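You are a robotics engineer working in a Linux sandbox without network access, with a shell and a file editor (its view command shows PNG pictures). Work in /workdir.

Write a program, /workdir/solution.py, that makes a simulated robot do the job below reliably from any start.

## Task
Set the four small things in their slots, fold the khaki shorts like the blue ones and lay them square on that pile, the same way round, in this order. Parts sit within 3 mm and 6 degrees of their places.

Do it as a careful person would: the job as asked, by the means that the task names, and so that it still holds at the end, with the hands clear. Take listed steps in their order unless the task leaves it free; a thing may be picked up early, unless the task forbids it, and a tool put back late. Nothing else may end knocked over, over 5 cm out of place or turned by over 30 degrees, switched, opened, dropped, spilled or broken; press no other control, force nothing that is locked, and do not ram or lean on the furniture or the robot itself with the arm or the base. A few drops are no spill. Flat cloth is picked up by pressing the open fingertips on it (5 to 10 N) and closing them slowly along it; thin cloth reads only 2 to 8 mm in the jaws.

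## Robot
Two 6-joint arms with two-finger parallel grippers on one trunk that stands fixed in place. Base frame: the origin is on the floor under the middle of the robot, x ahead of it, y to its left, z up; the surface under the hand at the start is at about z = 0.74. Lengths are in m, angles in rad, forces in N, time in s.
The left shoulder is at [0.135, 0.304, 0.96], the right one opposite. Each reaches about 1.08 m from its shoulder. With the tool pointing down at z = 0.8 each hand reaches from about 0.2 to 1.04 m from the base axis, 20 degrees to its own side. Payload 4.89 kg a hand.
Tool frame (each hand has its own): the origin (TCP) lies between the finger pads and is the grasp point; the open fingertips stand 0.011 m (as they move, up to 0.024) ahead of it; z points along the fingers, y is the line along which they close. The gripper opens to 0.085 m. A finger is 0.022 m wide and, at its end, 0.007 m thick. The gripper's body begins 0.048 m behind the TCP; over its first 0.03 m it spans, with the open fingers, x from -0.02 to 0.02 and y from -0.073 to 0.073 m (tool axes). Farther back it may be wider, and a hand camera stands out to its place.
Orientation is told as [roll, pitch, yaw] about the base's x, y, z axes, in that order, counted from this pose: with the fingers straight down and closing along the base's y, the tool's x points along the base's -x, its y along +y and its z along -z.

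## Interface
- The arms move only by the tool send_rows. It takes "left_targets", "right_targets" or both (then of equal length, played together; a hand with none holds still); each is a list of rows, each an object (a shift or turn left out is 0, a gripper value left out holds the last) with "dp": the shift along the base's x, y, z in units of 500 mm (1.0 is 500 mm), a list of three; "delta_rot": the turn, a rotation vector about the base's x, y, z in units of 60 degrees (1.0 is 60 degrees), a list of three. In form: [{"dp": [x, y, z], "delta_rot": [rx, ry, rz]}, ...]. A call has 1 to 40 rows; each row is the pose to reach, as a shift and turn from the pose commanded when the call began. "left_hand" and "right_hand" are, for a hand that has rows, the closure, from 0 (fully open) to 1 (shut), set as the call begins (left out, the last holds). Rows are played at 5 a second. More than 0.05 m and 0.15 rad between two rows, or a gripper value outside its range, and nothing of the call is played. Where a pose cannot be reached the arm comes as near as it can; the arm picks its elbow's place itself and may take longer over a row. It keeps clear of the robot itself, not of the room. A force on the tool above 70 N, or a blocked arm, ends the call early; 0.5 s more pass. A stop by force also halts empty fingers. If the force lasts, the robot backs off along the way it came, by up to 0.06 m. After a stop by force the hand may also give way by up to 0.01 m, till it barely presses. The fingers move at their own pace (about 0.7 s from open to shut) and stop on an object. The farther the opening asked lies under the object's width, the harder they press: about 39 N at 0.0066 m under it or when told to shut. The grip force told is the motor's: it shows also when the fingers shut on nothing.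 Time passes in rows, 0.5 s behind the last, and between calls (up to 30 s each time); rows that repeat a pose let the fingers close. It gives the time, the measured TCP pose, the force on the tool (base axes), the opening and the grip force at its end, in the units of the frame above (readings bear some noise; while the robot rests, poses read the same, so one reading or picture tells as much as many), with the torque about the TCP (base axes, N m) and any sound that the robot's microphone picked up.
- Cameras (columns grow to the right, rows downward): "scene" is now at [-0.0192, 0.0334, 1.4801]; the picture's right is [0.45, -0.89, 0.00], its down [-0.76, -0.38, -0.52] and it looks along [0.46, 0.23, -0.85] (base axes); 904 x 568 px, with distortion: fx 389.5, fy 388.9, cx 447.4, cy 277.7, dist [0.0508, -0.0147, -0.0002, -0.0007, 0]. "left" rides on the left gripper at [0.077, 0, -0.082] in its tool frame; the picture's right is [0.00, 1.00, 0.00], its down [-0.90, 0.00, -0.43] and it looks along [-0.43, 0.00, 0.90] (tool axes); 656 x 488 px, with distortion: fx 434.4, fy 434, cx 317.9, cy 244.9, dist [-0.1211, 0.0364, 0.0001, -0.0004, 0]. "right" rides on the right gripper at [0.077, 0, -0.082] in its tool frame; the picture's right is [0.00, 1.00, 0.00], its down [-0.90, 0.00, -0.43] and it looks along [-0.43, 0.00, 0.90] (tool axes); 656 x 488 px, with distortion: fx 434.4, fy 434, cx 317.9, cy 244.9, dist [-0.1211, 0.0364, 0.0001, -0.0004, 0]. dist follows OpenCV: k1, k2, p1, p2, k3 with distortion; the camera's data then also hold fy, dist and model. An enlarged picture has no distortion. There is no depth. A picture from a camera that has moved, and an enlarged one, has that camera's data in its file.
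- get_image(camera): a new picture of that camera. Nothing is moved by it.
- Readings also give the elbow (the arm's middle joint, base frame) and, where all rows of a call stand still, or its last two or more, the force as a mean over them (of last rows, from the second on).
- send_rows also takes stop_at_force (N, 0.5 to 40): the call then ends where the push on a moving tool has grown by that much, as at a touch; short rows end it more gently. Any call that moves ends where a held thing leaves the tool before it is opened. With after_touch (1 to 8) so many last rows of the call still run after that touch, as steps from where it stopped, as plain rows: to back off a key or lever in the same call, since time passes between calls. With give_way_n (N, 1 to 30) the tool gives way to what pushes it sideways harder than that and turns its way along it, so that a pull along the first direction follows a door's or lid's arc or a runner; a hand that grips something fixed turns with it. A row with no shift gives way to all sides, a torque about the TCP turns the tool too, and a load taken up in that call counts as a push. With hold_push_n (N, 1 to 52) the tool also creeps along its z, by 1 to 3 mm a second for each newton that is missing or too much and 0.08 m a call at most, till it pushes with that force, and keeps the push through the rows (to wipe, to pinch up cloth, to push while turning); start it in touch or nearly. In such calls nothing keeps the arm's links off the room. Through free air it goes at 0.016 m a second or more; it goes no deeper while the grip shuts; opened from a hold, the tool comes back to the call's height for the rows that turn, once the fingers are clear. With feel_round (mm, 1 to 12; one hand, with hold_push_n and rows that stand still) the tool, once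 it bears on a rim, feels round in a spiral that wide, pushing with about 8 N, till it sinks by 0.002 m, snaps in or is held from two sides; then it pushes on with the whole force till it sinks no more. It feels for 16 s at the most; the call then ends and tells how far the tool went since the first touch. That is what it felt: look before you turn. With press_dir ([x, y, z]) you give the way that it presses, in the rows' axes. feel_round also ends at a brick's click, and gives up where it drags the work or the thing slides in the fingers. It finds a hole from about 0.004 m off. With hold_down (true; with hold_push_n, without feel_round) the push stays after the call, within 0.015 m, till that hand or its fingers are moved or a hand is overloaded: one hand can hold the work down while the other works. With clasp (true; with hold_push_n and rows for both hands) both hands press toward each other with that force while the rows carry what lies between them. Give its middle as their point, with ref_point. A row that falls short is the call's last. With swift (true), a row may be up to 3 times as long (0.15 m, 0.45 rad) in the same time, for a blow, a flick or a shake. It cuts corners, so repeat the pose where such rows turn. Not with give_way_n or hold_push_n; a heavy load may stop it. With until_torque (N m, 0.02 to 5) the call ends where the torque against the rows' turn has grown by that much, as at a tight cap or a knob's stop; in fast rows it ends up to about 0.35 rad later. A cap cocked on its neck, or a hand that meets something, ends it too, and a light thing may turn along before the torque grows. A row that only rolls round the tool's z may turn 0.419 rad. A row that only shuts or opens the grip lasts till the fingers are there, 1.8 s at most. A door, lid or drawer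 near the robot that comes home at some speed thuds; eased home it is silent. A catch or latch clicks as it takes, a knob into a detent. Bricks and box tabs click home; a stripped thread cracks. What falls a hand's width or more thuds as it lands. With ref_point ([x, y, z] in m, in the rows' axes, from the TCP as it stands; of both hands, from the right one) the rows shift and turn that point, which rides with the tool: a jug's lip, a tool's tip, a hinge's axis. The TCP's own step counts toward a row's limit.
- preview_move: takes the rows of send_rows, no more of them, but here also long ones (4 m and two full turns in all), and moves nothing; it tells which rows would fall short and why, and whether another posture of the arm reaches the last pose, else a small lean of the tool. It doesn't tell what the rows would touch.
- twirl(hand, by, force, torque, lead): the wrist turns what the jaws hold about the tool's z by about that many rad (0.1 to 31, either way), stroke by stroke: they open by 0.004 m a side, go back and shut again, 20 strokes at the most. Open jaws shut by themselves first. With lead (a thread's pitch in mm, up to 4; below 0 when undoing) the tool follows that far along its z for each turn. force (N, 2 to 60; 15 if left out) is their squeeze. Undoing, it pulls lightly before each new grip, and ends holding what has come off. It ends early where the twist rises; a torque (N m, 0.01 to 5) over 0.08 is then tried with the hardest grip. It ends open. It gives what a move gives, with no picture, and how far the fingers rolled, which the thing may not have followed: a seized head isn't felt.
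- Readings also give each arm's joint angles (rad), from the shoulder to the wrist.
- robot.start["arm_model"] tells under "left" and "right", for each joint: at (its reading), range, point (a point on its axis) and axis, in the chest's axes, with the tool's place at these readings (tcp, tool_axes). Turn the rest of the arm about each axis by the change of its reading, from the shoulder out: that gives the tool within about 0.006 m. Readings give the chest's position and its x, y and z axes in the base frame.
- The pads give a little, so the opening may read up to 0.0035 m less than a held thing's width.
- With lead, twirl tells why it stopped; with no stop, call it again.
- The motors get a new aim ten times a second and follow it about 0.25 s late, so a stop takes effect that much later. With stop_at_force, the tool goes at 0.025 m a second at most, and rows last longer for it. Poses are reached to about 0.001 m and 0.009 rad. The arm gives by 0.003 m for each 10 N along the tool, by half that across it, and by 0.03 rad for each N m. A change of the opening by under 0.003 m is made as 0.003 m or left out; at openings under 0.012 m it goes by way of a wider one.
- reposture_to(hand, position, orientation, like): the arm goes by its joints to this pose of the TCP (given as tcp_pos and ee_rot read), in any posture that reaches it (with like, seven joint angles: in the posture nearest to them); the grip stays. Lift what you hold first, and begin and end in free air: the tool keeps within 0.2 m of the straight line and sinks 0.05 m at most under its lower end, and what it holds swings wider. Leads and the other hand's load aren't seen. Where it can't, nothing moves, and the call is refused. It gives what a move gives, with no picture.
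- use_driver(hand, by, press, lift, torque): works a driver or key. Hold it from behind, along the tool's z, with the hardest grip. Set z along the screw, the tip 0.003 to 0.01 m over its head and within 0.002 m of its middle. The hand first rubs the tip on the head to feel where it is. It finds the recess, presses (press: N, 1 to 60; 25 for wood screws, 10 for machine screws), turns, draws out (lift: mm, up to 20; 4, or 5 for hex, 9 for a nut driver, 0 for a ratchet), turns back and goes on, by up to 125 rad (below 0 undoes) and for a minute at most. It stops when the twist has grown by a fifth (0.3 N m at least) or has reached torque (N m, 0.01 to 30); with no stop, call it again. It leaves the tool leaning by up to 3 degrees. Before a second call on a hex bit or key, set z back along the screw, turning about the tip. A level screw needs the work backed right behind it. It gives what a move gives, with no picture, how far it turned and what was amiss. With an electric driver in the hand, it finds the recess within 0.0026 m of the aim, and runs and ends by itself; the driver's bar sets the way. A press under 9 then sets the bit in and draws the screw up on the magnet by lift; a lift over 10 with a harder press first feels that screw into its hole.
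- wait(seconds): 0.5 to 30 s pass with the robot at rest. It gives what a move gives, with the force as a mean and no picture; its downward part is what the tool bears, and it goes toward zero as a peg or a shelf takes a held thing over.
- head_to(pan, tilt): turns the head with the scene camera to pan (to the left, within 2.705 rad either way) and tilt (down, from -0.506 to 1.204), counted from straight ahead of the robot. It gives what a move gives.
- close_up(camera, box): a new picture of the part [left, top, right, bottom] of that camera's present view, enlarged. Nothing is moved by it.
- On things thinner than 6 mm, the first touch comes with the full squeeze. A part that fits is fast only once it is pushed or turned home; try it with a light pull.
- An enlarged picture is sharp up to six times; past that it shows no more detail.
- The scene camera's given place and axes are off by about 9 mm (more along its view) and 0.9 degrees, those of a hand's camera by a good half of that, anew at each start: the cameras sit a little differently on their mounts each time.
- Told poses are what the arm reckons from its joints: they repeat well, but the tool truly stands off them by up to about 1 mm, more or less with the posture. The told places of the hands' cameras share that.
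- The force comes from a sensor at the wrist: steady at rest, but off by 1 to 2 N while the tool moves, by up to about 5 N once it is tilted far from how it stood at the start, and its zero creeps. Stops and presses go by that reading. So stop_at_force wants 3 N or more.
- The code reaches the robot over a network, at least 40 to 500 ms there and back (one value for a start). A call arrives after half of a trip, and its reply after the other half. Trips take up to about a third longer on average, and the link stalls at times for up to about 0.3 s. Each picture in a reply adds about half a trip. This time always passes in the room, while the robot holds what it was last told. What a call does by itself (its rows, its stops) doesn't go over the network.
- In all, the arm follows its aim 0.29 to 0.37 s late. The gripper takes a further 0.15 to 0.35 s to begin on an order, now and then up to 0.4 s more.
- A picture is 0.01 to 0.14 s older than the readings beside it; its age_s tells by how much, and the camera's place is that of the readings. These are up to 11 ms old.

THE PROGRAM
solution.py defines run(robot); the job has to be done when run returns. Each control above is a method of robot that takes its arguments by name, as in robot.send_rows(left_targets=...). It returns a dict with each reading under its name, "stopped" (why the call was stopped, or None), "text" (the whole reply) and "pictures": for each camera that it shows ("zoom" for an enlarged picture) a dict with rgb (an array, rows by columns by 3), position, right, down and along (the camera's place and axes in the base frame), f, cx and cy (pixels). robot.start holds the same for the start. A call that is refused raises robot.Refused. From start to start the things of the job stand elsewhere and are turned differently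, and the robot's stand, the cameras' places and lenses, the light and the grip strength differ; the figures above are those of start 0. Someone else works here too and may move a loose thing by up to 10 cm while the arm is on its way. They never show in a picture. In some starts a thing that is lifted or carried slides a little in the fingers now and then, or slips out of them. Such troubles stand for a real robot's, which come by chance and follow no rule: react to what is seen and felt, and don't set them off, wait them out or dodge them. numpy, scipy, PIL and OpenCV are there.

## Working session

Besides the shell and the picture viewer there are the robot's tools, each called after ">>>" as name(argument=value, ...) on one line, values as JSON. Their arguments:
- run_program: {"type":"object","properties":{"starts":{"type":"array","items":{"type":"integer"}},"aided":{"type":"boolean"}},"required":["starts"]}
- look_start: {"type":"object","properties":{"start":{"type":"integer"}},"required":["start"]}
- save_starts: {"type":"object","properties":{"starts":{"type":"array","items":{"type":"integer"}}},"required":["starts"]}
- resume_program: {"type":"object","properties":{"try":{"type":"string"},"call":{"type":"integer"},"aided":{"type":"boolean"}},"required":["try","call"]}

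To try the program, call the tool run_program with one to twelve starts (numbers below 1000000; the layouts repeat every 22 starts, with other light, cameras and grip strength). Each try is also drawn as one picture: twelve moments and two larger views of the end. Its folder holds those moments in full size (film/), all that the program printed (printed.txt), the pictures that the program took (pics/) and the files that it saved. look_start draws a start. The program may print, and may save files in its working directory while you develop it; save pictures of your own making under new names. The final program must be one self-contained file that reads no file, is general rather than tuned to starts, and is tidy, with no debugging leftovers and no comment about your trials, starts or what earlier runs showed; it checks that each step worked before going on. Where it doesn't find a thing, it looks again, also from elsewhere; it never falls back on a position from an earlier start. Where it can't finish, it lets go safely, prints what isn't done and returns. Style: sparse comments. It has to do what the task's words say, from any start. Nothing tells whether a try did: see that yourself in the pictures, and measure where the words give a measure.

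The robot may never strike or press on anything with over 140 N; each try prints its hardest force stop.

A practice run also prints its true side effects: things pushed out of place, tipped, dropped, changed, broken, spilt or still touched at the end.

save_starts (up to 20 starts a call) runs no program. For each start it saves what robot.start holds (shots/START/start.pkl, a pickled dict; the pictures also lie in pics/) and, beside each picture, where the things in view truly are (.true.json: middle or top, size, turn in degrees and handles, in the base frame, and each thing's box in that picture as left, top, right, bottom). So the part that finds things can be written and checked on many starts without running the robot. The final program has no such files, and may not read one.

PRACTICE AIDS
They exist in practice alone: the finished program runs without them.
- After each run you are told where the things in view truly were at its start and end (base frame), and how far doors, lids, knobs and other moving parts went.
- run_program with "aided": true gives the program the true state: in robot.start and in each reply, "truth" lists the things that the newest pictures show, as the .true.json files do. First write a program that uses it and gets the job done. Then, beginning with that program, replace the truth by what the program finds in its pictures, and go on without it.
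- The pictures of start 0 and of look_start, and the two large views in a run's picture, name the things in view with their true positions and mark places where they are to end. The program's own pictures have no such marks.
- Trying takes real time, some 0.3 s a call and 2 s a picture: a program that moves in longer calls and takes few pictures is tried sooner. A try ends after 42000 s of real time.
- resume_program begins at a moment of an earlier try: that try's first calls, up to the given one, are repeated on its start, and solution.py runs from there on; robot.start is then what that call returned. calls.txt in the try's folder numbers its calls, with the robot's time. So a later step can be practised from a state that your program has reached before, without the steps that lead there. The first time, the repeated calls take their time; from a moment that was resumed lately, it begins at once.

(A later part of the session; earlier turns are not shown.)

```bash
cd /workdir; cat dev/exp10.py; cat dev/mv.py
```

```text
import os
from lib import *
import lib
TABLE = 0.74
# start: F16 inset, F16 v, W pinch variants, site, K pinch, lift (0 = full hang)
VAR = {66: (.02, .035, "agb", "free", "along", .10), 88: (.03, .035, "bag", "free", "across", .10), 110: (.02, .02, "gab", "free", "along", .07), 132: (.03, .05, "abg", "strip", "along", 0),
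       6: (.03, .035, "gab", "free", "along", .13), 17: (.02, .05, "agb", "strip", "across", 0), 14: (.02, .035, "agb", "strip", "along", 0), 9: (.025, .02, "bga", "free", "across", .07), 7: (.025, .035, "agb", "free", "along", .10),
       5: (.02, .035, "agb", "strip", "along", 0), 12: (.03, .035, "gab", "strip", "along", 0), 15: (.025, .035, "agb", "strip", "across", 0)}
HD = 2.31


def half_width(v):
    return np.interp(v, [0, 0.04, 0.10, 0.16, 0.22, 0.27, 0.33, 0.475], [0.187, 0.187, 0.216, 0.243, 0.264, 0.277, 0.289, 0.31])


def see(b, *cams):
    t = None
    for cam in cams:
        b.pic(cam); t = cloth_truth(b) or t
    if t is None:
        b.pic("scene"); t = cloth_truth(b)
    say("   cloth", cams, {k: t[k] for k in t if k != "name"})
    return np.array(t["own_corners"]), t


def level(h, p, roll=0.0, tilt=1.57):
    return (np.array(p, float), aim(-SG[h] * 0.7, tilt, SG[h] * roll))


def view(h, p, height=0.5):
    """Pose from which the hand camera looks at p from above."""
    az = radial(h, p); r = np.linalg.norm(np.asarray(p)[:2] - BASE[h])
    lean = np.clip((r - 0.55) / height * 0.8, 0, 0.7)
    R = aim(az, lean - 0.44)
    d = np.array([np.cos(az) * np.sin(lean), np.sin(az) * np.sin(lean), -np.cos(lean)])
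    return np.array([p[0], p[1], TABLE]) - height * d - R @ [0.077, 0, -0.082], R


def take(b, h, bite=0.025):
    for k in range(4):
        C, t = see(b, "scene"); c = C[C[:, 2].argmin()]
        R = level(h, c)[1]
        b.go(h, c + [0, 0, bite] - 0.12 * R[:, 2], R, grip=0, **FAST)
        C, t = see(b, h, "scene"); C2, t = see(b, h); i = C2[:, 2].argmin(); c = (C[i] + C2[i]) / 2
        p = c + [0, 0, bite] + 0.003 * R[:, 2]
        b.go(h, p, rows=3)
        b.go(h, p + [0, 0, 0.0005], grip=1, rows=4); log(b, "took", i)
        if b.width(h) > 0.01:
            b.go(h); log(b, "settled")
        if b.width(h) > 0.001:
            return i
    raise RuntimeError("no tip")


def swap(b, A, B):
    pa, pb = b.pos[A].copy(), b.pos[B].copy()
    d0 = np.linalg.norm(pa - pb); d = min(0.42, 0.9 * d0)
    m0, m1 = (pa + pb) / 2, np.array([0.58, 0.0, 1.70 - d / 2])
    Ra, Rb0, Rb1 = b.rot[A], b.rot[B], level(B, pb, 1.57)[1]
    P = {A: [], B: []}; n = 14
    for k in range(1, n + 1):
        s = k / n
        v = (d0 + (d - d0) * min(1, 2 * s)) / 2 * np.array([0, SG[A] * np.sin(2.9 * s), np.cos(2.9 * s)]) + (1 - s) * ((pa - pb) / 2 - [0, 0, d0 / 2])
        m = m0 + (m1 - m0) * s
        P[A].append((m + v, blend(Ra, level(A, pa, 0, 0.9)[1], s))); P[B].append((m - v, blend(Rb0, Rb1, s)))
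    b.play(P); log(b, "swapped")
    R = b.rot[A]
    b.via(A, [(None, None, 4), (b.pos[A] - 0.14 * R[:, 2] + [0, 0.05 * SG[A], 0], None, 4), level(A, [0.54, 0.22 * SG[A], 1.06]) + (5,)], grip=0, **FAST); log(b, "released")


def spread(b, A, B, L, mid):
    """B above, A below."""
    pa, pb = b.pos[A].copy(), b.pos[B].copy(); L0 = np.linalg.norm(pa - pb)
    m0 = (pa + pb) / 2; Q0 = dict(b.rot); P = {A: [], B: []}; n = 14
    for k in range(1, n + 1):
        s = k / n
        v = (L0 + (L - L0) * min(1, 3 * s) - 0.03 * np.sin(np.pi * s)) / 2 * np.array([0, SG[A] * np.sin(1.57 * s), -np.cos(1.57 * s)]) + (1 - s) * ((pa - pb) / 2 - [0, 0, -L0 / 2])
        m = m0 + (np.array(mid) - m0) * s
        for h, sg in ((A, 1), (B, -1)):
            P[h].append((m + sg * v, blend(Q0[h], aim(0, 0.6, SG[h] * 1.57), s)))
    b.play(P); log(b, "spread", L0)


def pinch(b, G, w, press=7):
    """G: hand -> (xy, surface z, R)."""
    g = 1 - w / 0.085
    b.move({h: ([*p, z + 0.065], R) for h, (p, z, R) in G.items()}, grip={h: g for h in G}, **FAST)
    b.move({h: ([*p, z + 0.04], R) for h, (p, z, R) in G.items()})
    for h, (p, z, R) in G.items():
        b.go(h, [*p, z + 0.005], stop_at_force=4); log(b, "touch", h)
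        b.pic(h)
        b.go(h, grip=1, hold=3, hold_push_n=press, press_dir=[0, 0, -1]); log(b, "pinch", h)
        b.pic(h)


def let_go(b, *hands, back=0.08):
    b.play({h: b.line(h, [(b.pos[h] + [0, 0, 0.001], None, 4), (b.pos[h] - back * b.rot[h][:, 2], None, 3)]) for h in hands}, {h: 0.5 for h in hands})


def together(b, ways, step=0.04, turn=0.14):
    P = {h: [] for h in HANDS}
    for w in ways:
        last = {h: P[h][-1] if P[h] else None for h in HANDS}
        n = max(len(b.line(h, [w[h]], step, turn, frm=last[h])) for h in HANDS)
        for h in HANDS:
            P[h] += b.line(h, [(*w[h][:2], n)], step, turn, frm=last[h])
    b.play(P)


def lay(b, edge, yc, L, dx=0, dy=0):
    x0 = max(0.36, edge)
    pose = lambda h, x, z, t, dy=L / 2: ([x, yc + SG[h] * dy, z], leaned(h, [x, yc + SG[h] * dy, z], aim(0.5 * t * (h == "right"), t, SG[h] * 1.57 + 0.5 * t * (h == "right"))))
    b.move({h: pose(h, x0, 1.21, 0.4) for h in HANDS}, rows=14); log(b, "lay start")
    C, t = see(b, "scene")
    z = TABLE + np.clip(1.21 - C[:, 2].min(), 0.37, 0.46)
    far = edge + 0.64
    while not reaches("right", *pose("right", far, 1.0, 1.0)): far -= 0.01
    ways = [(x0 + 0.04, z + 0.01, 0.4), (x0 + 0.17, z - 0.05, 0.6), (far, 1.01 if far < edge + 0.45 else 0.94, 1.0), (far - 0.02, 0.82, 0.8, L / 2 - 0.03)]
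    P = {h: [] for h in HANDS}; last = {h: None for h in HANDS}
    for w in ways:
        n = max(len(b.line(h, [pose(h, *w)], 0.04, frm=last[h])) for h in HANDS)
        for h in HANDS:
            P[h] += b.line(h, [pose(h, *w) + (n,)], 0.04, frm=last[h]); last[h] = P[h][-1]
    b.play(P); log(b, "laid")
    b.play({h: b.line(h, [(b.pos[h] + [0, 0, 0.001], None, 4), (b.pos[h] + [0, 0.04 * SG[h], 0.12], None, 3)]) for h in HANDS}, {h: 0.3 for h in HANDS})
    b.move({"left": view("left", [far - 0.27, yc]), "right": ([0.45, -0.05, 1.05], aim(0.9, 1.0))}, grip={h: 0 for h in HANDS}, **FAST); log(b, "clear")


def waist(C):
    W = C[2:, :2]; a, z = W[np.argsort(-W[:, 1])]
    u = unit(z - a)
    return a, z, u, np.array([-u[1], u[0]])


def fold(b, inc, inset, vg):
    C, t = see(b, "scene", "left")
    a, z, u, v = waist(C); c = (a + z) / 2; yaw = np.arctan2(v[1], v[0])
    say("waistband", np.linalg.norm(z - a), yaw)
    r = np.linalg.norm(z - a) / 2 + half_width(vg) - 0.187 - inset; p = c - r * u + vg * v
    short = np.interp(vg, [0.018, 0.05], [0.005, 0.018])
    R = lambda t: leaned("left", [*p, 0.85], Rot.from_rotvec(np.r_[v, 0] * t).as_matrix() @ aim(yaw, 0))
    pinch(b, {"left": (p, TABLE, R(0))}, 0.04)
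    b.via("left", [([*(c - (r - short * t / np.pi) * np.cos(t) * u + (vg + 0.85 * r * np.sin(t) * np.sin(inc)) * v), 0.769 + 0.75 * r * np.sin(t) * np.cos(inc) + 0.012 * t / np.pi], R(0.4 * t / np.pi), 2) for t in np.linspace(0, np.pi, 9)[1:]]); log(b, "folded")
    b.pic("left")
    let_go(b, "left")
    b.go("left", *view("left", c + 0.12 * v + 0.1 * u, 0.42), grip=0, **FAST)
    return u, v


def lift_doubled(b, kinds, u, v):
    def lean(h, p, R):
        return {h: (p, TABLE, leaned(h, [*p, 0.81], R))}
    for k, kind in enumerate(kinds):
        C, t = see(b, "left", "scene")
        c = np.array(t["neck"][:2]); W = C[2:, :2]
        say("doubled: W offsets", np.round((W - c) @ np.c_[u, v], 3).tolist())
        u = unit(W.mean(0) - c); n = np.array([-u[1], u[0]]); v = n * np.sign(n @ v); yaw = np.arctan2(v[1], v[0])
        ev, eu = (W - c) @ v, (W - c) @ u
        b.go("left", *view("left", c - 0.12 * u + 0.05 * v, 0.42), **FAST)
        if kind == "a":
            G = lean("right", c + (eu.min() - 0.018) * u + (ev.min() + 0.015) * v, aim(yaw, 0.15, -1.57))
        if kind == "b":
            G = lean("right", c + (eu.min() - 0.018) * u + (ev.max() + 0.027) * v, aim(yaw, 0, -1.57))
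        if kind == "g":
            G = lean("right", c + (eu.min() - 0.013) * u + (ev.mean() + 0.013) * v, aim(yaw + 0.7, 0.15, -1.57))
        pinch(b, G, 0.048, 8)
        p0 = b.pos["right"].copy()
        b.go("right", p0 + [0, 0, 0.05]); log(b, "lifted", kind)
        C, t = see(b, "right", "left")
        if b.width("right") > 0.001 and C[2:, 2].min() > 0.775 or k == len(kinds) - 1:
            break
        b.go("right", p0 + [*(-0.005 * v), 0.008]); let_go(b, "right")
        b.move({"left": view("left", c + 0.12 * v + 0.1 * u, 0.42), "right": ([0.45, -0.05, 1.05], aim(0.9, 1.0))}, grip={h: 0 for h in HANDS}, **FAST)
    b.go("right", p0 + [*(0.004 * u), 0.012]); C, t = see(b, "left"); c = np.array(t["neck"][:2])
    pinch(b, lean("left", c + 0.016 * u + 0.015 * v, aim(yaw, 0.17, 1.57)), 0.048, 8)
    return np.linalg.norm((b.pos["left"] - b.pos["right"])[:2]), 0.7 * (kind == "g")


def s_lay(b, K, yaw, sep, skew):
    def pose(x, z, t=0.0, K=K, yaw=yaw):
        out = {}
        for h in HANDS:
            p = np.array([*(K + rot2(yaw) @ [x, -0.018 - sep * (h == "right")]), TABLE + z])
            out[h] = (p, leaned(h, p, aim(yaw, t) @ Rot.from_euler("z", SG[h] * 1.57 - skew * (h == "right")).as_matrix()))
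        return out
    p = b.pos["left"][:2]; up = np.array([min(p[0] + 0.1, 0.66), min(p[1], 0.42)])
    together(b, [pose(0, 0.33, 0, 0.5 * (p + up), 0), pose(0, 0.53, 0, up, 0)]); log(b, "hang")
    see(b, "scene")
    b.note(b.r.head_to(pan=float(np.arctan2(K[1] - 0.1, K[0])), tilt=0.6))
    b.move(pose(0.3, 0.51), rows=14, hold=4); log(b, "over site")
    see(b, "scene")
    together(b, [pose(x, z, t) for x, z, t in ((0.26, 0.465, 0), (0.165, 0.43, 0), (0.05, 0.375, 0), (-0.04, 0.315, -0.15), (-0.11, 0.26, -0.3))], 0.035); log(b, "legs")
    see(b, "scene")
    together(b, [pose(x, z, t) for x, z, t in ((0, 0.255, 0), (0.11, 0.21, 0), (0.195, 0.125, 0), (0.24, 0.045, 0))], 0.035); log(b, "waist")
    let_go(b, *HANDS)
    cen = K + rot2(yaw) @ [0.136, -0.15]
    b.move({"left": view("left", cen, 0.42), "right": ([0.3, -0.75, 1.1], aim(-0.6, 0))}, grip={h: 0 for h in HANDS}, **FAST); log(b, "pack", K, yaw)


def carry(b, K0, yaw0, pile, pyaw, kind, lift):
    C, t = see(b, "scene", "left")
    d = rot2(yaw0 + HD)[:, 0]; e = rot2(pyaw + HD)[:, 0]
    K = np.array(t["corners"])[:, :2]; K = K[np.argmax(K @ d)]
    say("K", K, "nominal", K0)
    if np.linalg.norm(K - K0) > 0.07: K = K0
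    roll = -1.57 * (kind == "along"); inset = 0.02
    p = K - inset * d
    R = lambda p, tg, t: leaned("left", p, aim(np.arctan2(-tg[1], -tg[0]), t, roll))
    pinch(b, {"left": (p, TABLE, R([*p, 0.81], d, 0.2 * (kind == "along")))}, 0.06, 8)
    p0 = b.pos["left"].copy(); end = pile + rot2(pyaw) @ [-0.136, 0.1525] - (inset + 0.005) * e
    def inside(p):
        while not reaches("left", p, aim(0, 0)):
            p = p - [*(0.004 * unit(p[:2] - BASE["left"])), 0]
        return p
    if lift:
        ell = 0.24; ax = p0[:2] - ell * d; B = np.array([ax, ax + 0.25 * d, end - (ell + 0.22) * e, end - ell * e]); path = []
        for t in np.linspace(0, 1, 25)[1:]:
            q = (1 - t) ** 3 * B[0] + 3 * (1 - t) ** 2 * t * B[1] + 3 * (1 - t) * t * t * B[2] + t ** 3 * B[3]
            tg = unit((1 - t) ** 2 * (B[1] - B[0]) + 2 * (1 - t) * t * (B[2] - B[1]) + t * t * (B[3] - B[2]))
            p = np.array([*(q + ell * tg), np.interp(t, [0, 0.15, 0.7, 1], [0.775, 0.772 + lift, 0.772 + lift, 0.812])])
            path.append((p, R(p, tg, 0.6)))
        parts = [path[:10], path[10:17], path[17:]]
    else:
        at = lambda a, h: inside(np.array([*(end - a * e), 0.772 + h]))
        p = inside(p0 + [*(-0.05 * d), 0.42])
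        b.go("left", p, R(p, d, 0.2), step=0.035); log(b, "pack up"); see(b, "scene")
        b.go("left", at(0.6, 0.42), R(at(0.6, 0.42), e, 0.2), rows=14, hold=4); see(b, "scene")
        path = [(at(a, h), R(at(a, h), e, t)) for a, h, t in ((0.53, 0.33, 0.2), (0.45, 0.255, 0.3), (0.37, 0.2, 0.4), (0.26, 0.14, 0.5), (0.15, 0.1, 0.6), (0.07, 0.07, 0.6), (0, 0.04, 0.6))]
        parts = [path[:4], path[4:]]
    b.note(b.r.head_to(pan=0.8, tilt=0.7))
    for part in parts:
        b.via("left", part, 0.035, 0.14); log(b, "drag"); see(b, "left", "scene")
    let_go(b, "left")
    b.go("left", *view("left", pile, 0.42), grip=0, **FAST); log(b, "end")
    see(b, "scene", "left")
    p = np.array([max(0.62, pile[0] - 0.1), pile[1] - 0.3]); d = pile - p
    b.go("left", [*p, 0.95], aim(np.arctan2(d[1], d[0]), 0.5), **FAST); b.pic("left")


def rest(b, start, bx, by, pile, pyaw):
    inset, vg, kinds, site, kkind, lift = VAR[start]
    lay(b, bx - 0.185, by + 0.39, 0.62)
    u, v = fold(b, 0.65, inset, vg)
    sep, skew = lift_doubled(b, kinds, u, v)
    K, yaw = (np.array([bx + 0.315, by + 0.375]), -0.785) if site == "free" else (np.array([max(0.5, bx - 0.16), by - 0.135]), 0.0)
    s_lay(b, K, yaw, np.clip(sep + 0.004, 0.14, 0.165), skew)
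    carry(b, K, yaw, pile, pyaw, kkind, lift)


def run(robot):
    try:
        main(robot)
    except Exception:
        import traceback; say(traceback.format_exc()); print(traceback.format_exc()[-300:])


def main(robot):
    start = int(os.getcwd().split("start")[-1])
    lib.OUT[0] = open("log.txt", "w")
    b = Bot(robot)
    c = np.array(cloth_truth(b)["centre"])
    bx, by, _ = [t for t in robot.start["truth"] if t["name"] == "small board"][0]["centre"]
    A = "left" if c[1] > by else "right"; B = OTHER[A]
    b.note(robot.head_to(pan=0.0, tilt=0.35))
    b.go("left", *view("left", [bx + 0.05, by + 0.86], 0.45), **FAST); b.pic("left")
    t = max((t for t in b.s["truth"] if t["name"].startswith("folded")), key=lambda t: t["centre"][2])
    pile, pyaw = np.array(t["centre"][:2]), np.radians(t["yaw"] + 90); say("pile", t)
    b.move({A: view(A, c, 0.4), B: level(B, [0.54, 0.22 * SG[B], 1.12])}, **FAST)
    C, t = see(b, A); c = np.array(t["centre"])
    R = ori(0)
    b.via(A, [([c[0], c[1] - 0.02 * SG[A], 0.92], R), ([c[0], c[1] - 0.02 * SG[A], 0.825], R, 3)], **FAST)
    b.go(A, b.pos[A] + [0, 0, 0.0005], grip=1, rows=4); log(b, "shut")
    b.via(A, [([c[0], c[1] - 0.03 * SG[A], 1.2], aim(0, 0.5), 7), level(A, [0.58, 0.0, 1.52], 0, 0.9) + (7,)], **FAST); log(b, "hang1")
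    for k in range(5):
        held = take(b, B)
        if k and held < 2 and last < 2 or k == 4:
            break
        swap(b, A, B)
        A, B, last = B, A, held
    spread(b, B, A, 0.62, [0.52, 0.15, 1.3])
    see(b, "scene")
    b.note(robot.head_to(pan=0.6, tilt=0.6))
    rest(b, start, bx, by, pile, pyaw)
from lib import *
from exp10 import together, let_go, view, TABLE, waist, pinch
import exp10
def level_lean(h, p, R, limit=0.8):
    """R, leaned about its closing axis as far as the arm needs to reach p."""
    tries = [R @ Rot.from_euler("y", a).as_matrix() for a in sorted(np.arange(-0.8, 0.81, 0.04), key=abs)]
    return tries[np.argmin([max(limit, stretch(h, p, Q)[0]) for Q in tries])]

def lay(b, xw, yc, L=0.62):
    def pose(h, x, z, t, sep=L):
        a = 0.5 * t * (h == "right")
        R = aim(a, t, SG[h] * 1.57 + a); p = np.array([x, yc + SG[h] * sep / 2, z])
        while not reaches(h, p, R): p[0] -= 0.005
        return p, leaned(h, p, R)
    x0 = max(0.26, xw - 0.2)
    b.move({h: pose(h, x0, 1.24, 0.4) for h in HANDS}, rows=14)
    far = pose("right", xw + 0.325, 0.94, 1.0)[0][0]
    high = np.interp(xw + 0.325 - far, [0, 0.04, 0.1, 0.2], [0.94, 0.98, 1.03, 1.1])
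    ways = [(x0 + 0.04, 1.19, 0.4), (x0 + 0.15, 1.12, 0.6), (far, high, 1.0), (xw + 0.39, 0.86, 1.0, 0.59), (xw + 0.43, 0.795, 0.9, 0.57)]
    P = [{h: pose(h, *w) for h in HANDS} for w in ways]
    together(b, P)
    b.play({h: b.line(h, [(b.pos[h] + [0, 0, 0.001], None, 4), (b.pos[h] + [0, 0.04 * SG[h], 0.12] - 0.03 * b.rot[h][:, 2], None, 3)]) for h in HANDS}, {h: 0.3 for h in HANDS})
    b.move({"left": view("left", [xw + 0.1, yc]), "right": ([0.45, -0.05, 1.05], aim(0.9, 1.0))}, grip={h: 0 for h in HANDS}, **FAST)

def fold(b, C, inc, turn, lift=0.75):
    a, z, u, v = waist(C); c = (a + z) / 2; yaw = np.arctan2(v[1], v[0])
    r = np.linalg.norm(z - a) / 2 - 0.022; p = c - r * u + 0.013 * v
    R = lambda s: aim(yaw, 0) @ Rot.from_euler("z", 1.57 + turn * s).as_matrix()
    pinch(b, {"left": (p, TABLE, R(0))}, 0.048)
    b.via("left", [([*(c - r * np.cos(t) * u + (0.013 + 0.85 * r * np.sin(t) * np.sin(inc)) * v), 0.769 + lift * r * np.sin(t) * np.cos(inc) + 0.008 * t / np.pi], R(t / np.pi), 2) for t in np.linspace(0, np.pi, 9)[1:]], turn=0.2)
    let_go(b, "left")
    b.go("left", *view("left", c + 0.12 * v + 0.1 * u, 0.42), grip=0, **FAST)
    return c, u, v
```

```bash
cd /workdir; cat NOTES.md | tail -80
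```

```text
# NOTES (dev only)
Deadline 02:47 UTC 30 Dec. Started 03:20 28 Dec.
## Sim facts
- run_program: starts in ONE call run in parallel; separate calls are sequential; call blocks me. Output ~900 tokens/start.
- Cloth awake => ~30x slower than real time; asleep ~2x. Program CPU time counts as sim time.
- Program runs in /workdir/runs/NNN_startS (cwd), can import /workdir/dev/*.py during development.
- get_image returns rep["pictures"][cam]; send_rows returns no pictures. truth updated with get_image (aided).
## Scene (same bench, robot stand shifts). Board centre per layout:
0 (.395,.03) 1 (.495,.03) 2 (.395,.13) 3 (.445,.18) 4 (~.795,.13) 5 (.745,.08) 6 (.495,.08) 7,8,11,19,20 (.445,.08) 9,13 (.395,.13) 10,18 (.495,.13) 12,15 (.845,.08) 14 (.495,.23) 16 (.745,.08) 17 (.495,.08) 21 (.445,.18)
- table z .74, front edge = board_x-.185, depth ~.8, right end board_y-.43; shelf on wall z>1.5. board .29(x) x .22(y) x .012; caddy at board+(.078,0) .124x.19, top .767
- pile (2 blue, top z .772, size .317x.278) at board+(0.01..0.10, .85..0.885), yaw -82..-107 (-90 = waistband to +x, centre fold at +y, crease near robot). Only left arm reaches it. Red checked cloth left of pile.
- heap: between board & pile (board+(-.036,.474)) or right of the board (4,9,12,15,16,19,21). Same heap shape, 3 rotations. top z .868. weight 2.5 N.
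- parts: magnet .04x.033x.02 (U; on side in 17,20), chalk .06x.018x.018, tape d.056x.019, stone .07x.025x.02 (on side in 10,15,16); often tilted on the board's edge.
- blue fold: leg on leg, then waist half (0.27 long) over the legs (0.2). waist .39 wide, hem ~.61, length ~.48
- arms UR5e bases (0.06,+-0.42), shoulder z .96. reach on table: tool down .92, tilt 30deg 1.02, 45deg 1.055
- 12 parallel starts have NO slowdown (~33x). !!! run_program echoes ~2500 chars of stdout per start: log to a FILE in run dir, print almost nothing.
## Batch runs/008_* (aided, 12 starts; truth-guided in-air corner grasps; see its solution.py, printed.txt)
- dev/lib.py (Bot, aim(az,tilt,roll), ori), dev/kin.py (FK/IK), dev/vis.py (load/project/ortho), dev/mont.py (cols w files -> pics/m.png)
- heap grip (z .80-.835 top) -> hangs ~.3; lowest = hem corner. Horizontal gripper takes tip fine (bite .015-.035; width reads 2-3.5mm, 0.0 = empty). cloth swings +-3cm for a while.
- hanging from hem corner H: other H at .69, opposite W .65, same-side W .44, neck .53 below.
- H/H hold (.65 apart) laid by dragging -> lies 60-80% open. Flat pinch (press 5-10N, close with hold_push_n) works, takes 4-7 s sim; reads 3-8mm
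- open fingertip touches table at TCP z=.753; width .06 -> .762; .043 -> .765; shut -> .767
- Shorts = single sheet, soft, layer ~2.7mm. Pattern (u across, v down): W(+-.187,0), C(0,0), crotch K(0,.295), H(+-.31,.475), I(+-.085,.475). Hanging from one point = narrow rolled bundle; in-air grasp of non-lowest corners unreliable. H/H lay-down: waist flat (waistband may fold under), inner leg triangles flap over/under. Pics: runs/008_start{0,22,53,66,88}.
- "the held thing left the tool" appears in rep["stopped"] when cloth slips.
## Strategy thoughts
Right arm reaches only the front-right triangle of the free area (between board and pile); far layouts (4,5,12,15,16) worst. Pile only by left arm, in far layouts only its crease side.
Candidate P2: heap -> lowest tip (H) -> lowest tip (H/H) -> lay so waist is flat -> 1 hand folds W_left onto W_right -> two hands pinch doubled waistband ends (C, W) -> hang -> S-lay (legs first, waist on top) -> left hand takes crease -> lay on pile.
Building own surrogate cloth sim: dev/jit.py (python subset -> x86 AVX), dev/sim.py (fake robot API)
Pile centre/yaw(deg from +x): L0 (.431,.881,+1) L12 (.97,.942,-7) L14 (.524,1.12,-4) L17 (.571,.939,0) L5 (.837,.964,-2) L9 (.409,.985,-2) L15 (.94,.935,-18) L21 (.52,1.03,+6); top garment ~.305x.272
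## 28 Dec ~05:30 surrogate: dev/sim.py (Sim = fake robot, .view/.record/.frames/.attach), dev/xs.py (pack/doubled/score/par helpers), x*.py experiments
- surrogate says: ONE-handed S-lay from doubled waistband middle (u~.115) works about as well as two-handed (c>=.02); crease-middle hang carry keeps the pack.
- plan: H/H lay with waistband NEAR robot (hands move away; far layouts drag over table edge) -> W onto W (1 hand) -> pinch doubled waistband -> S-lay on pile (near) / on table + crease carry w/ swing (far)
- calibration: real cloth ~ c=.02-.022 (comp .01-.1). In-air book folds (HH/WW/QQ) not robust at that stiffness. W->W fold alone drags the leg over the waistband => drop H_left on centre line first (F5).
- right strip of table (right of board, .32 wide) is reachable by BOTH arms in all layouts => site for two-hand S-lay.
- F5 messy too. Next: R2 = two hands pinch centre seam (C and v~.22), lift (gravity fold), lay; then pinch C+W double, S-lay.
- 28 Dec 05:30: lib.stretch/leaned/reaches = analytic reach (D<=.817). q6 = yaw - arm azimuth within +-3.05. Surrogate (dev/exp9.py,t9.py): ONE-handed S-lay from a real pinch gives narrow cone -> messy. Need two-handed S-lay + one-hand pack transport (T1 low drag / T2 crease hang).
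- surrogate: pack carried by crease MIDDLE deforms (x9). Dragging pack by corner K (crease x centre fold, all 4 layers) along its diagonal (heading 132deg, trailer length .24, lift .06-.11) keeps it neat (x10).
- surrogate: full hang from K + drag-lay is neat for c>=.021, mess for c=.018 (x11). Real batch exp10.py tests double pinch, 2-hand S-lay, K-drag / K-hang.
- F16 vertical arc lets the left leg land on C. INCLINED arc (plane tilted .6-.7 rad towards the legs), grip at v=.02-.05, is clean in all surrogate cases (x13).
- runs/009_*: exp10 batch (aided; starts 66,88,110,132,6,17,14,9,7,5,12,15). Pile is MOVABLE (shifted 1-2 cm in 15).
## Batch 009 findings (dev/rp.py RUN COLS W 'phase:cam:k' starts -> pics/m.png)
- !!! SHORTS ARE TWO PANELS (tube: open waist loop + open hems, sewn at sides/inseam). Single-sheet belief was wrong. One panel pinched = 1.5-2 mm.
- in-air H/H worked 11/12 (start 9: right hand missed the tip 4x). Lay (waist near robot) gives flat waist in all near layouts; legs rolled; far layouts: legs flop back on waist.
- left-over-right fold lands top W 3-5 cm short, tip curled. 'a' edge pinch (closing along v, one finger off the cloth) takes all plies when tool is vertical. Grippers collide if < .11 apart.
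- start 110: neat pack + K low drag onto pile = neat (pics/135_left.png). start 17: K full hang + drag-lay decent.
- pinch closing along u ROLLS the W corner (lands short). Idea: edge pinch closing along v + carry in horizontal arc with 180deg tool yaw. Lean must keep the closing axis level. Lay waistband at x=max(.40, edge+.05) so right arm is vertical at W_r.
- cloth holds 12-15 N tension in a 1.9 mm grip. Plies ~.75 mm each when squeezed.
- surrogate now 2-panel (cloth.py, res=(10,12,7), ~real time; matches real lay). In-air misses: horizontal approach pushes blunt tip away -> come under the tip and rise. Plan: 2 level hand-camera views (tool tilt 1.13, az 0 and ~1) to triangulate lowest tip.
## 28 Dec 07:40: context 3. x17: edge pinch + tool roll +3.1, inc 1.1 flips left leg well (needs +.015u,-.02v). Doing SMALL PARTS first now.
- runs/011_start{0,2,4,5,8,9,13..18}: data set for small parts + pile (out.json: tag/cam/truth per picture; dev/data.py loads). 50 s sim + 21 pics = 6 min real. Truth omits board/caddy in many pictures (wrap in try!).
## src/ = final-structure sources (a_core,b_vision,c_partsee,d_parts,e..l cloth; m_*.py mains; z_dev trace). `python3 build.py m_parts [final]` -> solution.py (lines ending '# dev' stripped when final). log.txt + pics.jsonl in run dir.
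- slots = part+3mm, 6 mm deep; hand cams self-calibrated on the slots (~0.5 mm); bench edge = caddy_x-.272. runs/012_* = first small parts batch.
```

```bash
cd /workdir; for s in 34 35; do echo == $s; cut -c1-230 runs/012_start$s/log.txt | grep -v spot; done; ls runs/012_start34
```

```text
== 34
[13.1|37] calibrated left [-0.0035, 0.0035, -0.0051, 0.0015, 0.0069, -0.0069] [0.9219, 0.0795, 0.0049] 0.0001 4 | L [0.742, 0.105, 1.058] [0.2, -0.1, -1.3] 0.0851 R [0.42, -0.6, 1.13] [0.1, 0.4, 0.1] 0.0851 
[13.1|39] edge -0.272 | L [0.742, 0.105, 1.058] [0.2, -0.1, -1.3] 0.0851 R [0.42, -0.6, 1.13] [0.1, 0.4, 0.1] 0.0851 
[17.9|53] fit chalk [0.8254, 0.0621, 0.7616] 72.8349 3.1895 0.6771 | L [0.817, 0.092, 0.866] [0.4, -0.2, 0.3] 0.0851 R [0.42, -0.6, 1.13] [-0.1, -0.2, -0.2] 0.0851 
[17.9|53] plan chalk [0.8225, 0.063, 0.7824] [0.8873, 0.0344, 0.7914] 0.06 [0.1428, -0.0441, -0.9888] [0.1494, 0.0007, -0.9888] | L [0.817, 0.092, 0.866] [0.4, -0.2, 0.3] 0.0851 R [0.42, -0.6, 1.13] [-0.1, -0.2, -0.2] 0.0851 
[23.3|66] gripped 0.06 | L [0.822, 0.063, 0.782] [-0.5, -0.2, 0.3] 0.0602 R [0.42, -0.6, 1.13] [-0.1, 0.1, 0.0] 0.0851 
[25.0|72] carried | L [0.887, 0.034, 0.803] [-0.2, -0.1, -0.3] 0.0602 R [0.42, -0.6, 1.13] [0.0, 0.3, -0.1] 0.0851 
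[27.2|79] lowered [0.0, 0.0004, -0.0009] | L [0.887, 0.035, 0.79] [-0.3, 0.2, 0.8] 0.0602 R [0.42, -0.6, 1.13] [-0.1, 0.6, 0.0] 0.0851 stopped in row 6 (left hand): the force on the tool changed by as much as was asked; the c
[32.9|94] fit chalk [0.89, 0.0348, 0.7683] 90.1574 1.8131 0.66 | L [0.876, 0.046, 0.872] [0.0, -0.5, -0.3] 0.0851 R [0.42, -0.6, 1.13] [0.0, 0.1, 0.0] 0.0851 
[36.2|105] fit magnet [0.795, -0.0106, 0.7642] -11.861 1.2472 0.7797 | L [0.794, -0.01, 0.865] [0.0, -0.3, -0.2] 0.0851 R [0.42, -0.6, 1.13] [0.1, 0.1, -0.2] 0.0851 
[36.2|105] plan magnet [0.795, -0.0106, 0.7842] [0.8899, 0.1344, 0.7932] 0.04 [0.0, 0.0, -1.0] [0.0, 0.0, -1.0] | L [0.794, -0.01, 0.865] [0.0, -0.3, -0.2] 0.0851 R [0.42, -0.6, 1.13] [0.1, 0.1, -0.2] 0.0851 
[42.1|119] gripped 0.04 | L [0.795, -0.011, 0.784] [-0.5, 0.0, 0.3] 0.04 R [0.42, -0.6, 1.13] [0.3, -0.3, -0.1] 0.0851 
[45.0|129] carried | L [0.89, 0.134, 0.805] [0.5, 0.2, -0.9] 0.04 R [0.42, -0.6, 1.13] [-0.7, 0.3, -0.4] 0.0851 
[46.8|137] lowered [0.0003, -0.0002, 0.0058] | L [0.89, 0.134, 0.799] [-0.3, 0.0, 0.8] 0.04 R [0.42, -0.6, 1.13] [-0.7, -0.4, -0.8] 0.0851 stopped in row 5 (left hand): the force on the tool changed by as much as was asked; the c
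[52.5|153] fit magnet [0.891, 0.1336, 0.77] 91.324 3.4949 1.5942 | L [0.878, 0.143, 0.874] [0.3, -0.3, -0.2] 0.0851 R [0.42, -0.6, 1.13] [-0.4, 0.3, 0.0] 0.0851 
[56.4|164] fit stone [0.7044, 0.1324, 0.7623] 133.2486 3.2449 0.6861 | L [0.689, 0.143, 0.866] [0.5, -0.3, 0.0] 0.0851 R [0.42, -0.6, 1.13] [0.1, -0.4, 0.1] 0.0851 
[56.4|164] plan stone [0.7006, 0.1288, 0.7805] [0.9421, 0.0346, 0.7895] 0.07 [0.2153, 0.2025, -0.9553] [0.2955, 0.0014, -0.9553] | L [0.689, 0.143, 0.866] [0.5, -0.3, 0.0] 0.0851 R [0.42, -0.6, 1.13] [0.1, -0.4, 0.1] 0.0851 
[62.2|177] gripped 0.07 | L [0.7, 0.129, 0.781] [-1.2, -0.4, 0.8] 0.0701 R [0.42, -0.6, 1.13] [0.0, -0.5, -0.2] 0.0851 
[64.7|187] carried | L [0.942, 0.034, 0.802] [0.0, -0.2, -0.1] 0.0701 R [0.42, -0.6, 1.13] [0.3, 0.4, -0.4] 0.0851 
[67.0|195] lowered [-0.0001, -0.0001, -0.0009] | L [0.942, 0.034, 0.789] [-0.5, -0.2, 1.2] 0.0701 R [0.42, -0.6, 1.13] [0.0, 0.5, -0.5] 0.0851 stopped in row 6 (left hand): the force on the tool changed by as much as was asked; th
[73.3|212] fit stone [0.9469, 0.0343, 0.7701] 90.7496 1.3216 0.7153 | L [0.922, 0.05, 0.87] [0.2, -0.8, -0.5] 0.0851 R [0.42, -0.6, 1.13] [-0.7, 0.0, -0.6] 0.0851 
[76.4|221] fit tape [0.7111, 0.0034, 0.7617] 156.2534 0.5812 0.2569 | L [0.701, 0.013, 0.865] [0.0, -0.3, -0.7] 0.0851 R [0.42, -0.6, 1.13] [0.1, -0.1, 0.1] 0.0851 
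[76.4|221] plan tape [0.7082, 0.0047, 0.7831] [0.9436, 0.1296, 0.7921] 0.056 [0.1368, -0.0602, -0.9888] [0.1494, 0.0007, -0.9888] | L [0.701, 0.013, 0.865] [0.0, -0.3, -0.7] 0.0851 R [0.42, -0.6, 1.13] [0.1, -0.1, 0.1] 0.0851 
[81.6|233] gripped 0.056 | L [0.708, 0.004, 0.784] [-0.3, -0.2, 0.3] 0.0557 R [0.42, -0.6, 1.13] [-0.1, 0.1, -0.2] 0.0851 
[84.1|242] carried | L [0.944, 0.129, 0.804] [-0.4, 0.0, 0.1] 0.0557 R [0.42, -0.6, 1.13] [0.4, 0.4, 0.2] 0.0851 
[86.4|251] lowered [-0.0, -0.0008, -0.0004] | L [0.944, 0.129, 0.792] [-0.4, 0.4, 0.7] 0.0557 R [0.42, -0.6, 1.13] [0.4, 0.2, 0.1] 0.0851 stopped in row 6 (left hand): the force on the tool changed by as much as was asked; the c
[91.9|268] fit tape [0.9462, 0.1288, 0.7698] 123.7537 0.3463 0.3189 | L [0.927, 0.141, 0.871] [0.0, -0.3, -0.3] 0.0851 R [0.42, -0.6, 1.13] [0.2, 0.4, 0.0] 0.0851 
[91.9|268] done [] | L [0.927, 0.141, 0.871] [0.0, -0.3, -0.3] 0.0851 R [0.42, -0.6, 1.13] [0.2, 0.4, 0.0] 0.0851 
== 35
[13.6|41] calibrated left [-0.0016, -0.0006, -0.007, -0.0019, 0.0063, 0.0058] [0.4734, 0.1289, 0.0009] 0.0001 4 | L [0.365, 0.137, 1.06] [1.7, -0.5, -0.4] 0.0851 R [0.421, -0.6, 1.131] [0.1, 0.8, -0.4] 0.0851 
[13.6|44] edge -0.27 | L [0.365, 0.137, 1.06] [1.7, -0.5, -0.4] 0.0851 R [0.421, -0.6, 1.131] [0.1, 0.8, -0.4] 0.0851 
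[18.3|59] fit chalk [0.3599, 0.1789, 0.7603] 82.3271 3.1303 0.6693 | L [0.35, 0.172, 0.866] [0.2, -0.6, 0.0] 0.0851 R [0.421, -0.6, 1.131] [-0.4, -0.4, 0.2] 0.0851 
[18.3|59] plan chalk [0.3599, 0.1789, 0.7855] [0.4416, 0.0839, 0.7945] 0.018 [0.0, 0.0, -1.0] [0.0, 0.0, -1.0] | L [0.35, 0.172, 0.866] [0.2, -0.6, 0.0] 0.0851 R [0.421, -0.6, 1.131] [-0.4, -0.4, 0.2] 0.0851 
[23.6|73] gripped 0.018 | L [0.36, 0.178, 0.785] [0.5, -0.6, -0.2] 0.018 R [0.421, -0.6, 1.131] [0.3, -0.4, -0.2] 0.0851 
[25.5|79] carried | L [0.442, 0.084, 0.806] [0.2, -0.7, 0.0] 0.018 R [0.421, -0.6, 1.131] [-0.2, 0.3, -0.6] 0.0851 
[27.8|87] lowered [0.0002, -0.0002, -0.0012] | L [0.442, 0.084, 0.793] [0.3, -0.3, 0.6] 0.018 R [0.421, -0.6, 1.131] [0.0, 0.3, -0.2] 0.0851 stopped in row 6 (left hand): the force on the tool changed by as much as was asked; the 
[33.9|105] fit chalk [0.4419, 0.0839, 0.7666] 90.6074 2.375 0.7412 | L [0.434, 0.097, 0.873] [0.2, -1.2, -0.2] 0.0851 R [0.421, -0.6, 1.131] [-0.6, 0.2, -0.1] 0.0851 
[33.9|105] plan chalk | L [0.434, 0.097, 0.873] [0.2, -1.2, -0.2] 0.0851 R [0.421, -0.6, 1.131] [-0.6, 0.2, -0.1] 0.0851 
[37.5|115] fit chalk [0.4419, 0.0839, 0.7669] 90.394 2.8377 0.8575 | L [0.429, 0.092, 0.87] [0.4, -1.0, 0.6] 0.0851 R [0.421, -0.6, 1.131] [-0.4, 0.3, 0.2] 0.0851 
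[37.5|115] plan chalk | L [0.429, 0.092, 0.87] [0.4, -1.0, 0.6] 0.0851 R [0.421, -0.6, 1.131] [-0.4, 0.3, 0.2] 0.0851 
[40.8|124] fit chalk [0.4417, 0.0837, 0.7676] 90.3629 2.7151 0.7581 | L [0.429, 0.091, 0.869] [0.3, -0.8, 0.6] 0.0851 R [0.421, -0.6, 1.131] [-0.4, 0.0, -0.4] 0.0851 
[43.6|134] fit tape [0.2833, 0.0843, 0.7609] -140.2152 0.3585 0.2464 | L [0.281, 0.098, 0.866] [0.1, -0.9, -0.1] 0.0851 R [0.421, -0.6, 1.131] [-0.3, -0.1, -0.5] 0.0851 
[43.6|134] plan tape [0.2833, 0.0843, 0.7817] [0.4985, 0.179, 0.7907] 0.056 [0.0, 0.0, -1.0] [0.0, 0.0, -1.0] | L [0.281, 0.098, 0.866] [0.1, -0.9, -0.1] 0.0851 R [0.421, -0.6, 1.131] [-0.3, -0.1, -0.5] 0.0851 
[48.9|147] gripped 0.056 | L [0.283, 0.084, 0.782] [0.3, -0.2, -0.1] 0.0552 R [0.421, -0.6, 1.131] [0.0, -0.5, -0.3] 0.0851 
[51.4|156] carried | L [0.499, 0.179, 0.803] [-0.2, -0.7, 0.2] 0.0552 R [0.421, -0.6, 1.131] [-0.3, 0.0, -0.2] 0.0851 
[53.6|166] lowered [0.0003, 0.0002, -0.0008] | L [0.499, 0.179, 0.79] [0.4, -0.6, 0.5] 0.0552 R [0.421, -0.6, 1.131] [-0.3, 0.1, -0.3] 0.0851 stopped in row 6 (left hand): the force on the tool changed by as much as was asked; the
[59.9|183] fit tape [0.4981, 0.1785, 0.769] 159.228 0.5436 0.3082 | L [0.487, 0.189, 0.873] [0.1, -0.8, 0.0] 0.0851 R [0.421, -0.6, 1.131] [0.1, 0.0, -0.1] 0.0851 
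[63.1|194] fit stone [0.2515, 0.1718, 0.7626] 54.6016 1.5214 0.723 | L [0.246, 0.186, 0.866] [0.0, -1.7, -0.4] 0.0851 R [0.421, -0.6, 1.131] [0.0, -0.7, 0.4] 0.0851 
[63.1|194] plan stone [0.2515, 0.1718, 0.7852] [0.4985, 0.084, 0.7942] 0.025 [0.0, 0.0, -1.0] [0.0, 0.0, -1.0] | L [0.246, 0.186, 0.866] [0.0, -1.7, -0.4] 0.0851 R [0.421, -0.6, 1.131] [0.0, -0.7, 0.4] 0.0851 
[69.4|209] gripped 0.025 | L [0.251, 0.172, 0.786] [0.4, -0.7, 0.4] 0.0249 R [0.421, -0.6, 1.131] [-0.2, -0.3, -0.6] 0.0851 
[72.9|221] carried | L [0.498, 0.084, 0.806] [0.7, -0.7, -0.1] 0.0249 R [0.421, -0.6, 1.131] [0.2, 0.2, -0.3] 0.0851 
[74.5|228] lowered [-0.0003, -0.0001, 0.0062] | L [0.498, 0.084, 0.8] [1.2, -0.4, 0.2] 0.0249 R [0.421, -0.6, 1.131] [0.0, 0.3, -0.1] 0.0851 stopped in row 5 (left hand): the force on the tool changed by as much as was asked; the 
[80.8|247] fit stone [0.4985, 0.0827, 0.7724] 92.114 1.4715 1.1839 | L [0.49, 0.096, 0.874] [0.5, -0.7, 0.0] 0.0851 R [0.421, -0.6, 1.131] [-0.1, -0.1, 0.6] 0.0851 
[84.1|257] fit magnet [0.3701, 0.0133, 0.7614] 46.7676 27.2321 1.3156 | L [0.365, 0.02, 0.866] [-0.1, 0.1, -0.4] 0.0851 R [0.421, -0.6, 1.131] [-0.1, 0.1, 0.1] 0.0851 
[84.1|257] plan magnet [0.3697, 0.0032, 0.7811] [0.3234, 0.1288, 0.7842] 0.04 [0.0187, 0.4572, -0.8892] [-0.0, -0.0, -1.0] | L [0.365, 0.02, 0.866] [-0.1, 0.1, -0.4] 0.0851 R [0.421, -0.6, 1.131] [-0.1, 0.1, 0.1] 0.0851 
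[90.1|274] gripped 0.04 | L [0.37, 0.003, 0.781] [1.4, -1.5, 0.9] 0.04 R [0.421, -0.6, 1.131] [0.0, 0.1, 0.2] 0.0851 
[92.2|283] carried | L [0.323, 0.129, 0.796] [0.4, -0.7, -0.2] 0.04 R [0.421, -0.6, 1.131] [-0.2, -0.1, 0.1] 0.0851 
[94.2|293] lowered [-0.0001, 0.0, 0.0016] | L [0.323, 0.129, 0.786] [-0.2, -0.2, 0.7] 0.04 R [0.421, -0.6, 1.131] [0.0, 0.1, 0.1] 0.0851 stopped in row 6 (left hand): the force on the tool changed by as much as was asked; the c
[100.2|312] fit magnet [0.3224, 0.1281, 0.7628] 90.1672 2.467 0.9033 | L [0.317, 0.143, 0.865] [-0.1, -1.2, 0.5] 0.0851 R [0.421, -0.6, 1.131] [-0.4, -0.1, -0.4] 0.0851 
[100.2|312] plan magnet [0.3224, 0.1281, 0.7842] [0.4416, 0.1839, 0.7932] 0.04 [0.0, 0.0, -1.0] [0.0, 0.0, -1.0] | L [0.317, 0.143, 0.865] [-0.1, -1.2, 0.5] 0.0851 R [0.421, -0.6, 1.131] [-0.4, -0.1, -0.4] 0.0851 
[106.2|331] gripped 0.04 | L [0.323, 0.128, 0.784] [0.2, -0.5, 0.3] 0.04 R [0.421, -0.6, 1.131] [0.2, 0.2, 0.2] 0.0851 
[108.2|340] carried | L [0.442, 0.184, 0.805] [0.4, -0.4, -1.0] 0.04 R [0.421, -0.6, 1.131] [-0.2, -0.3, -0.2] 0.0851 
[110.4|352] lowered [-0.0001, 0.0003, -0.0013] | L [0.442, 0.184, 0.792] [0.2, -1.2, 0.3] 0.04 R [0.421, -0.6, 1.131] [-0.2, -0.3, -0.2] 0.0851 stopped in row 6 (left hand): the force on the tool changed by as much as was asked; t
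[116.4|373] fit magnet [0.4421, 0.1836, 0.7685] 89.3922 2.7885 1.1963 | L [0.428, 0.189, 0.874] [0.3, -0.9, -0.4] 0.0851 R [0.421, -0.6, 1.131] [-0.2, 0.0, -0.2] 0.0851 
[116.4|373] done [] | L [0.428, 0.189, 0.874] [0.3, -0.9, -0.4] 0.0851 R [0.421, -0.6, 1.131] [-0.2, 0.0, -0.2] 0.0851 
calls.txt
film
film.png
log.txt
pics
pics.jsonl
printed.txt
solution.py
```

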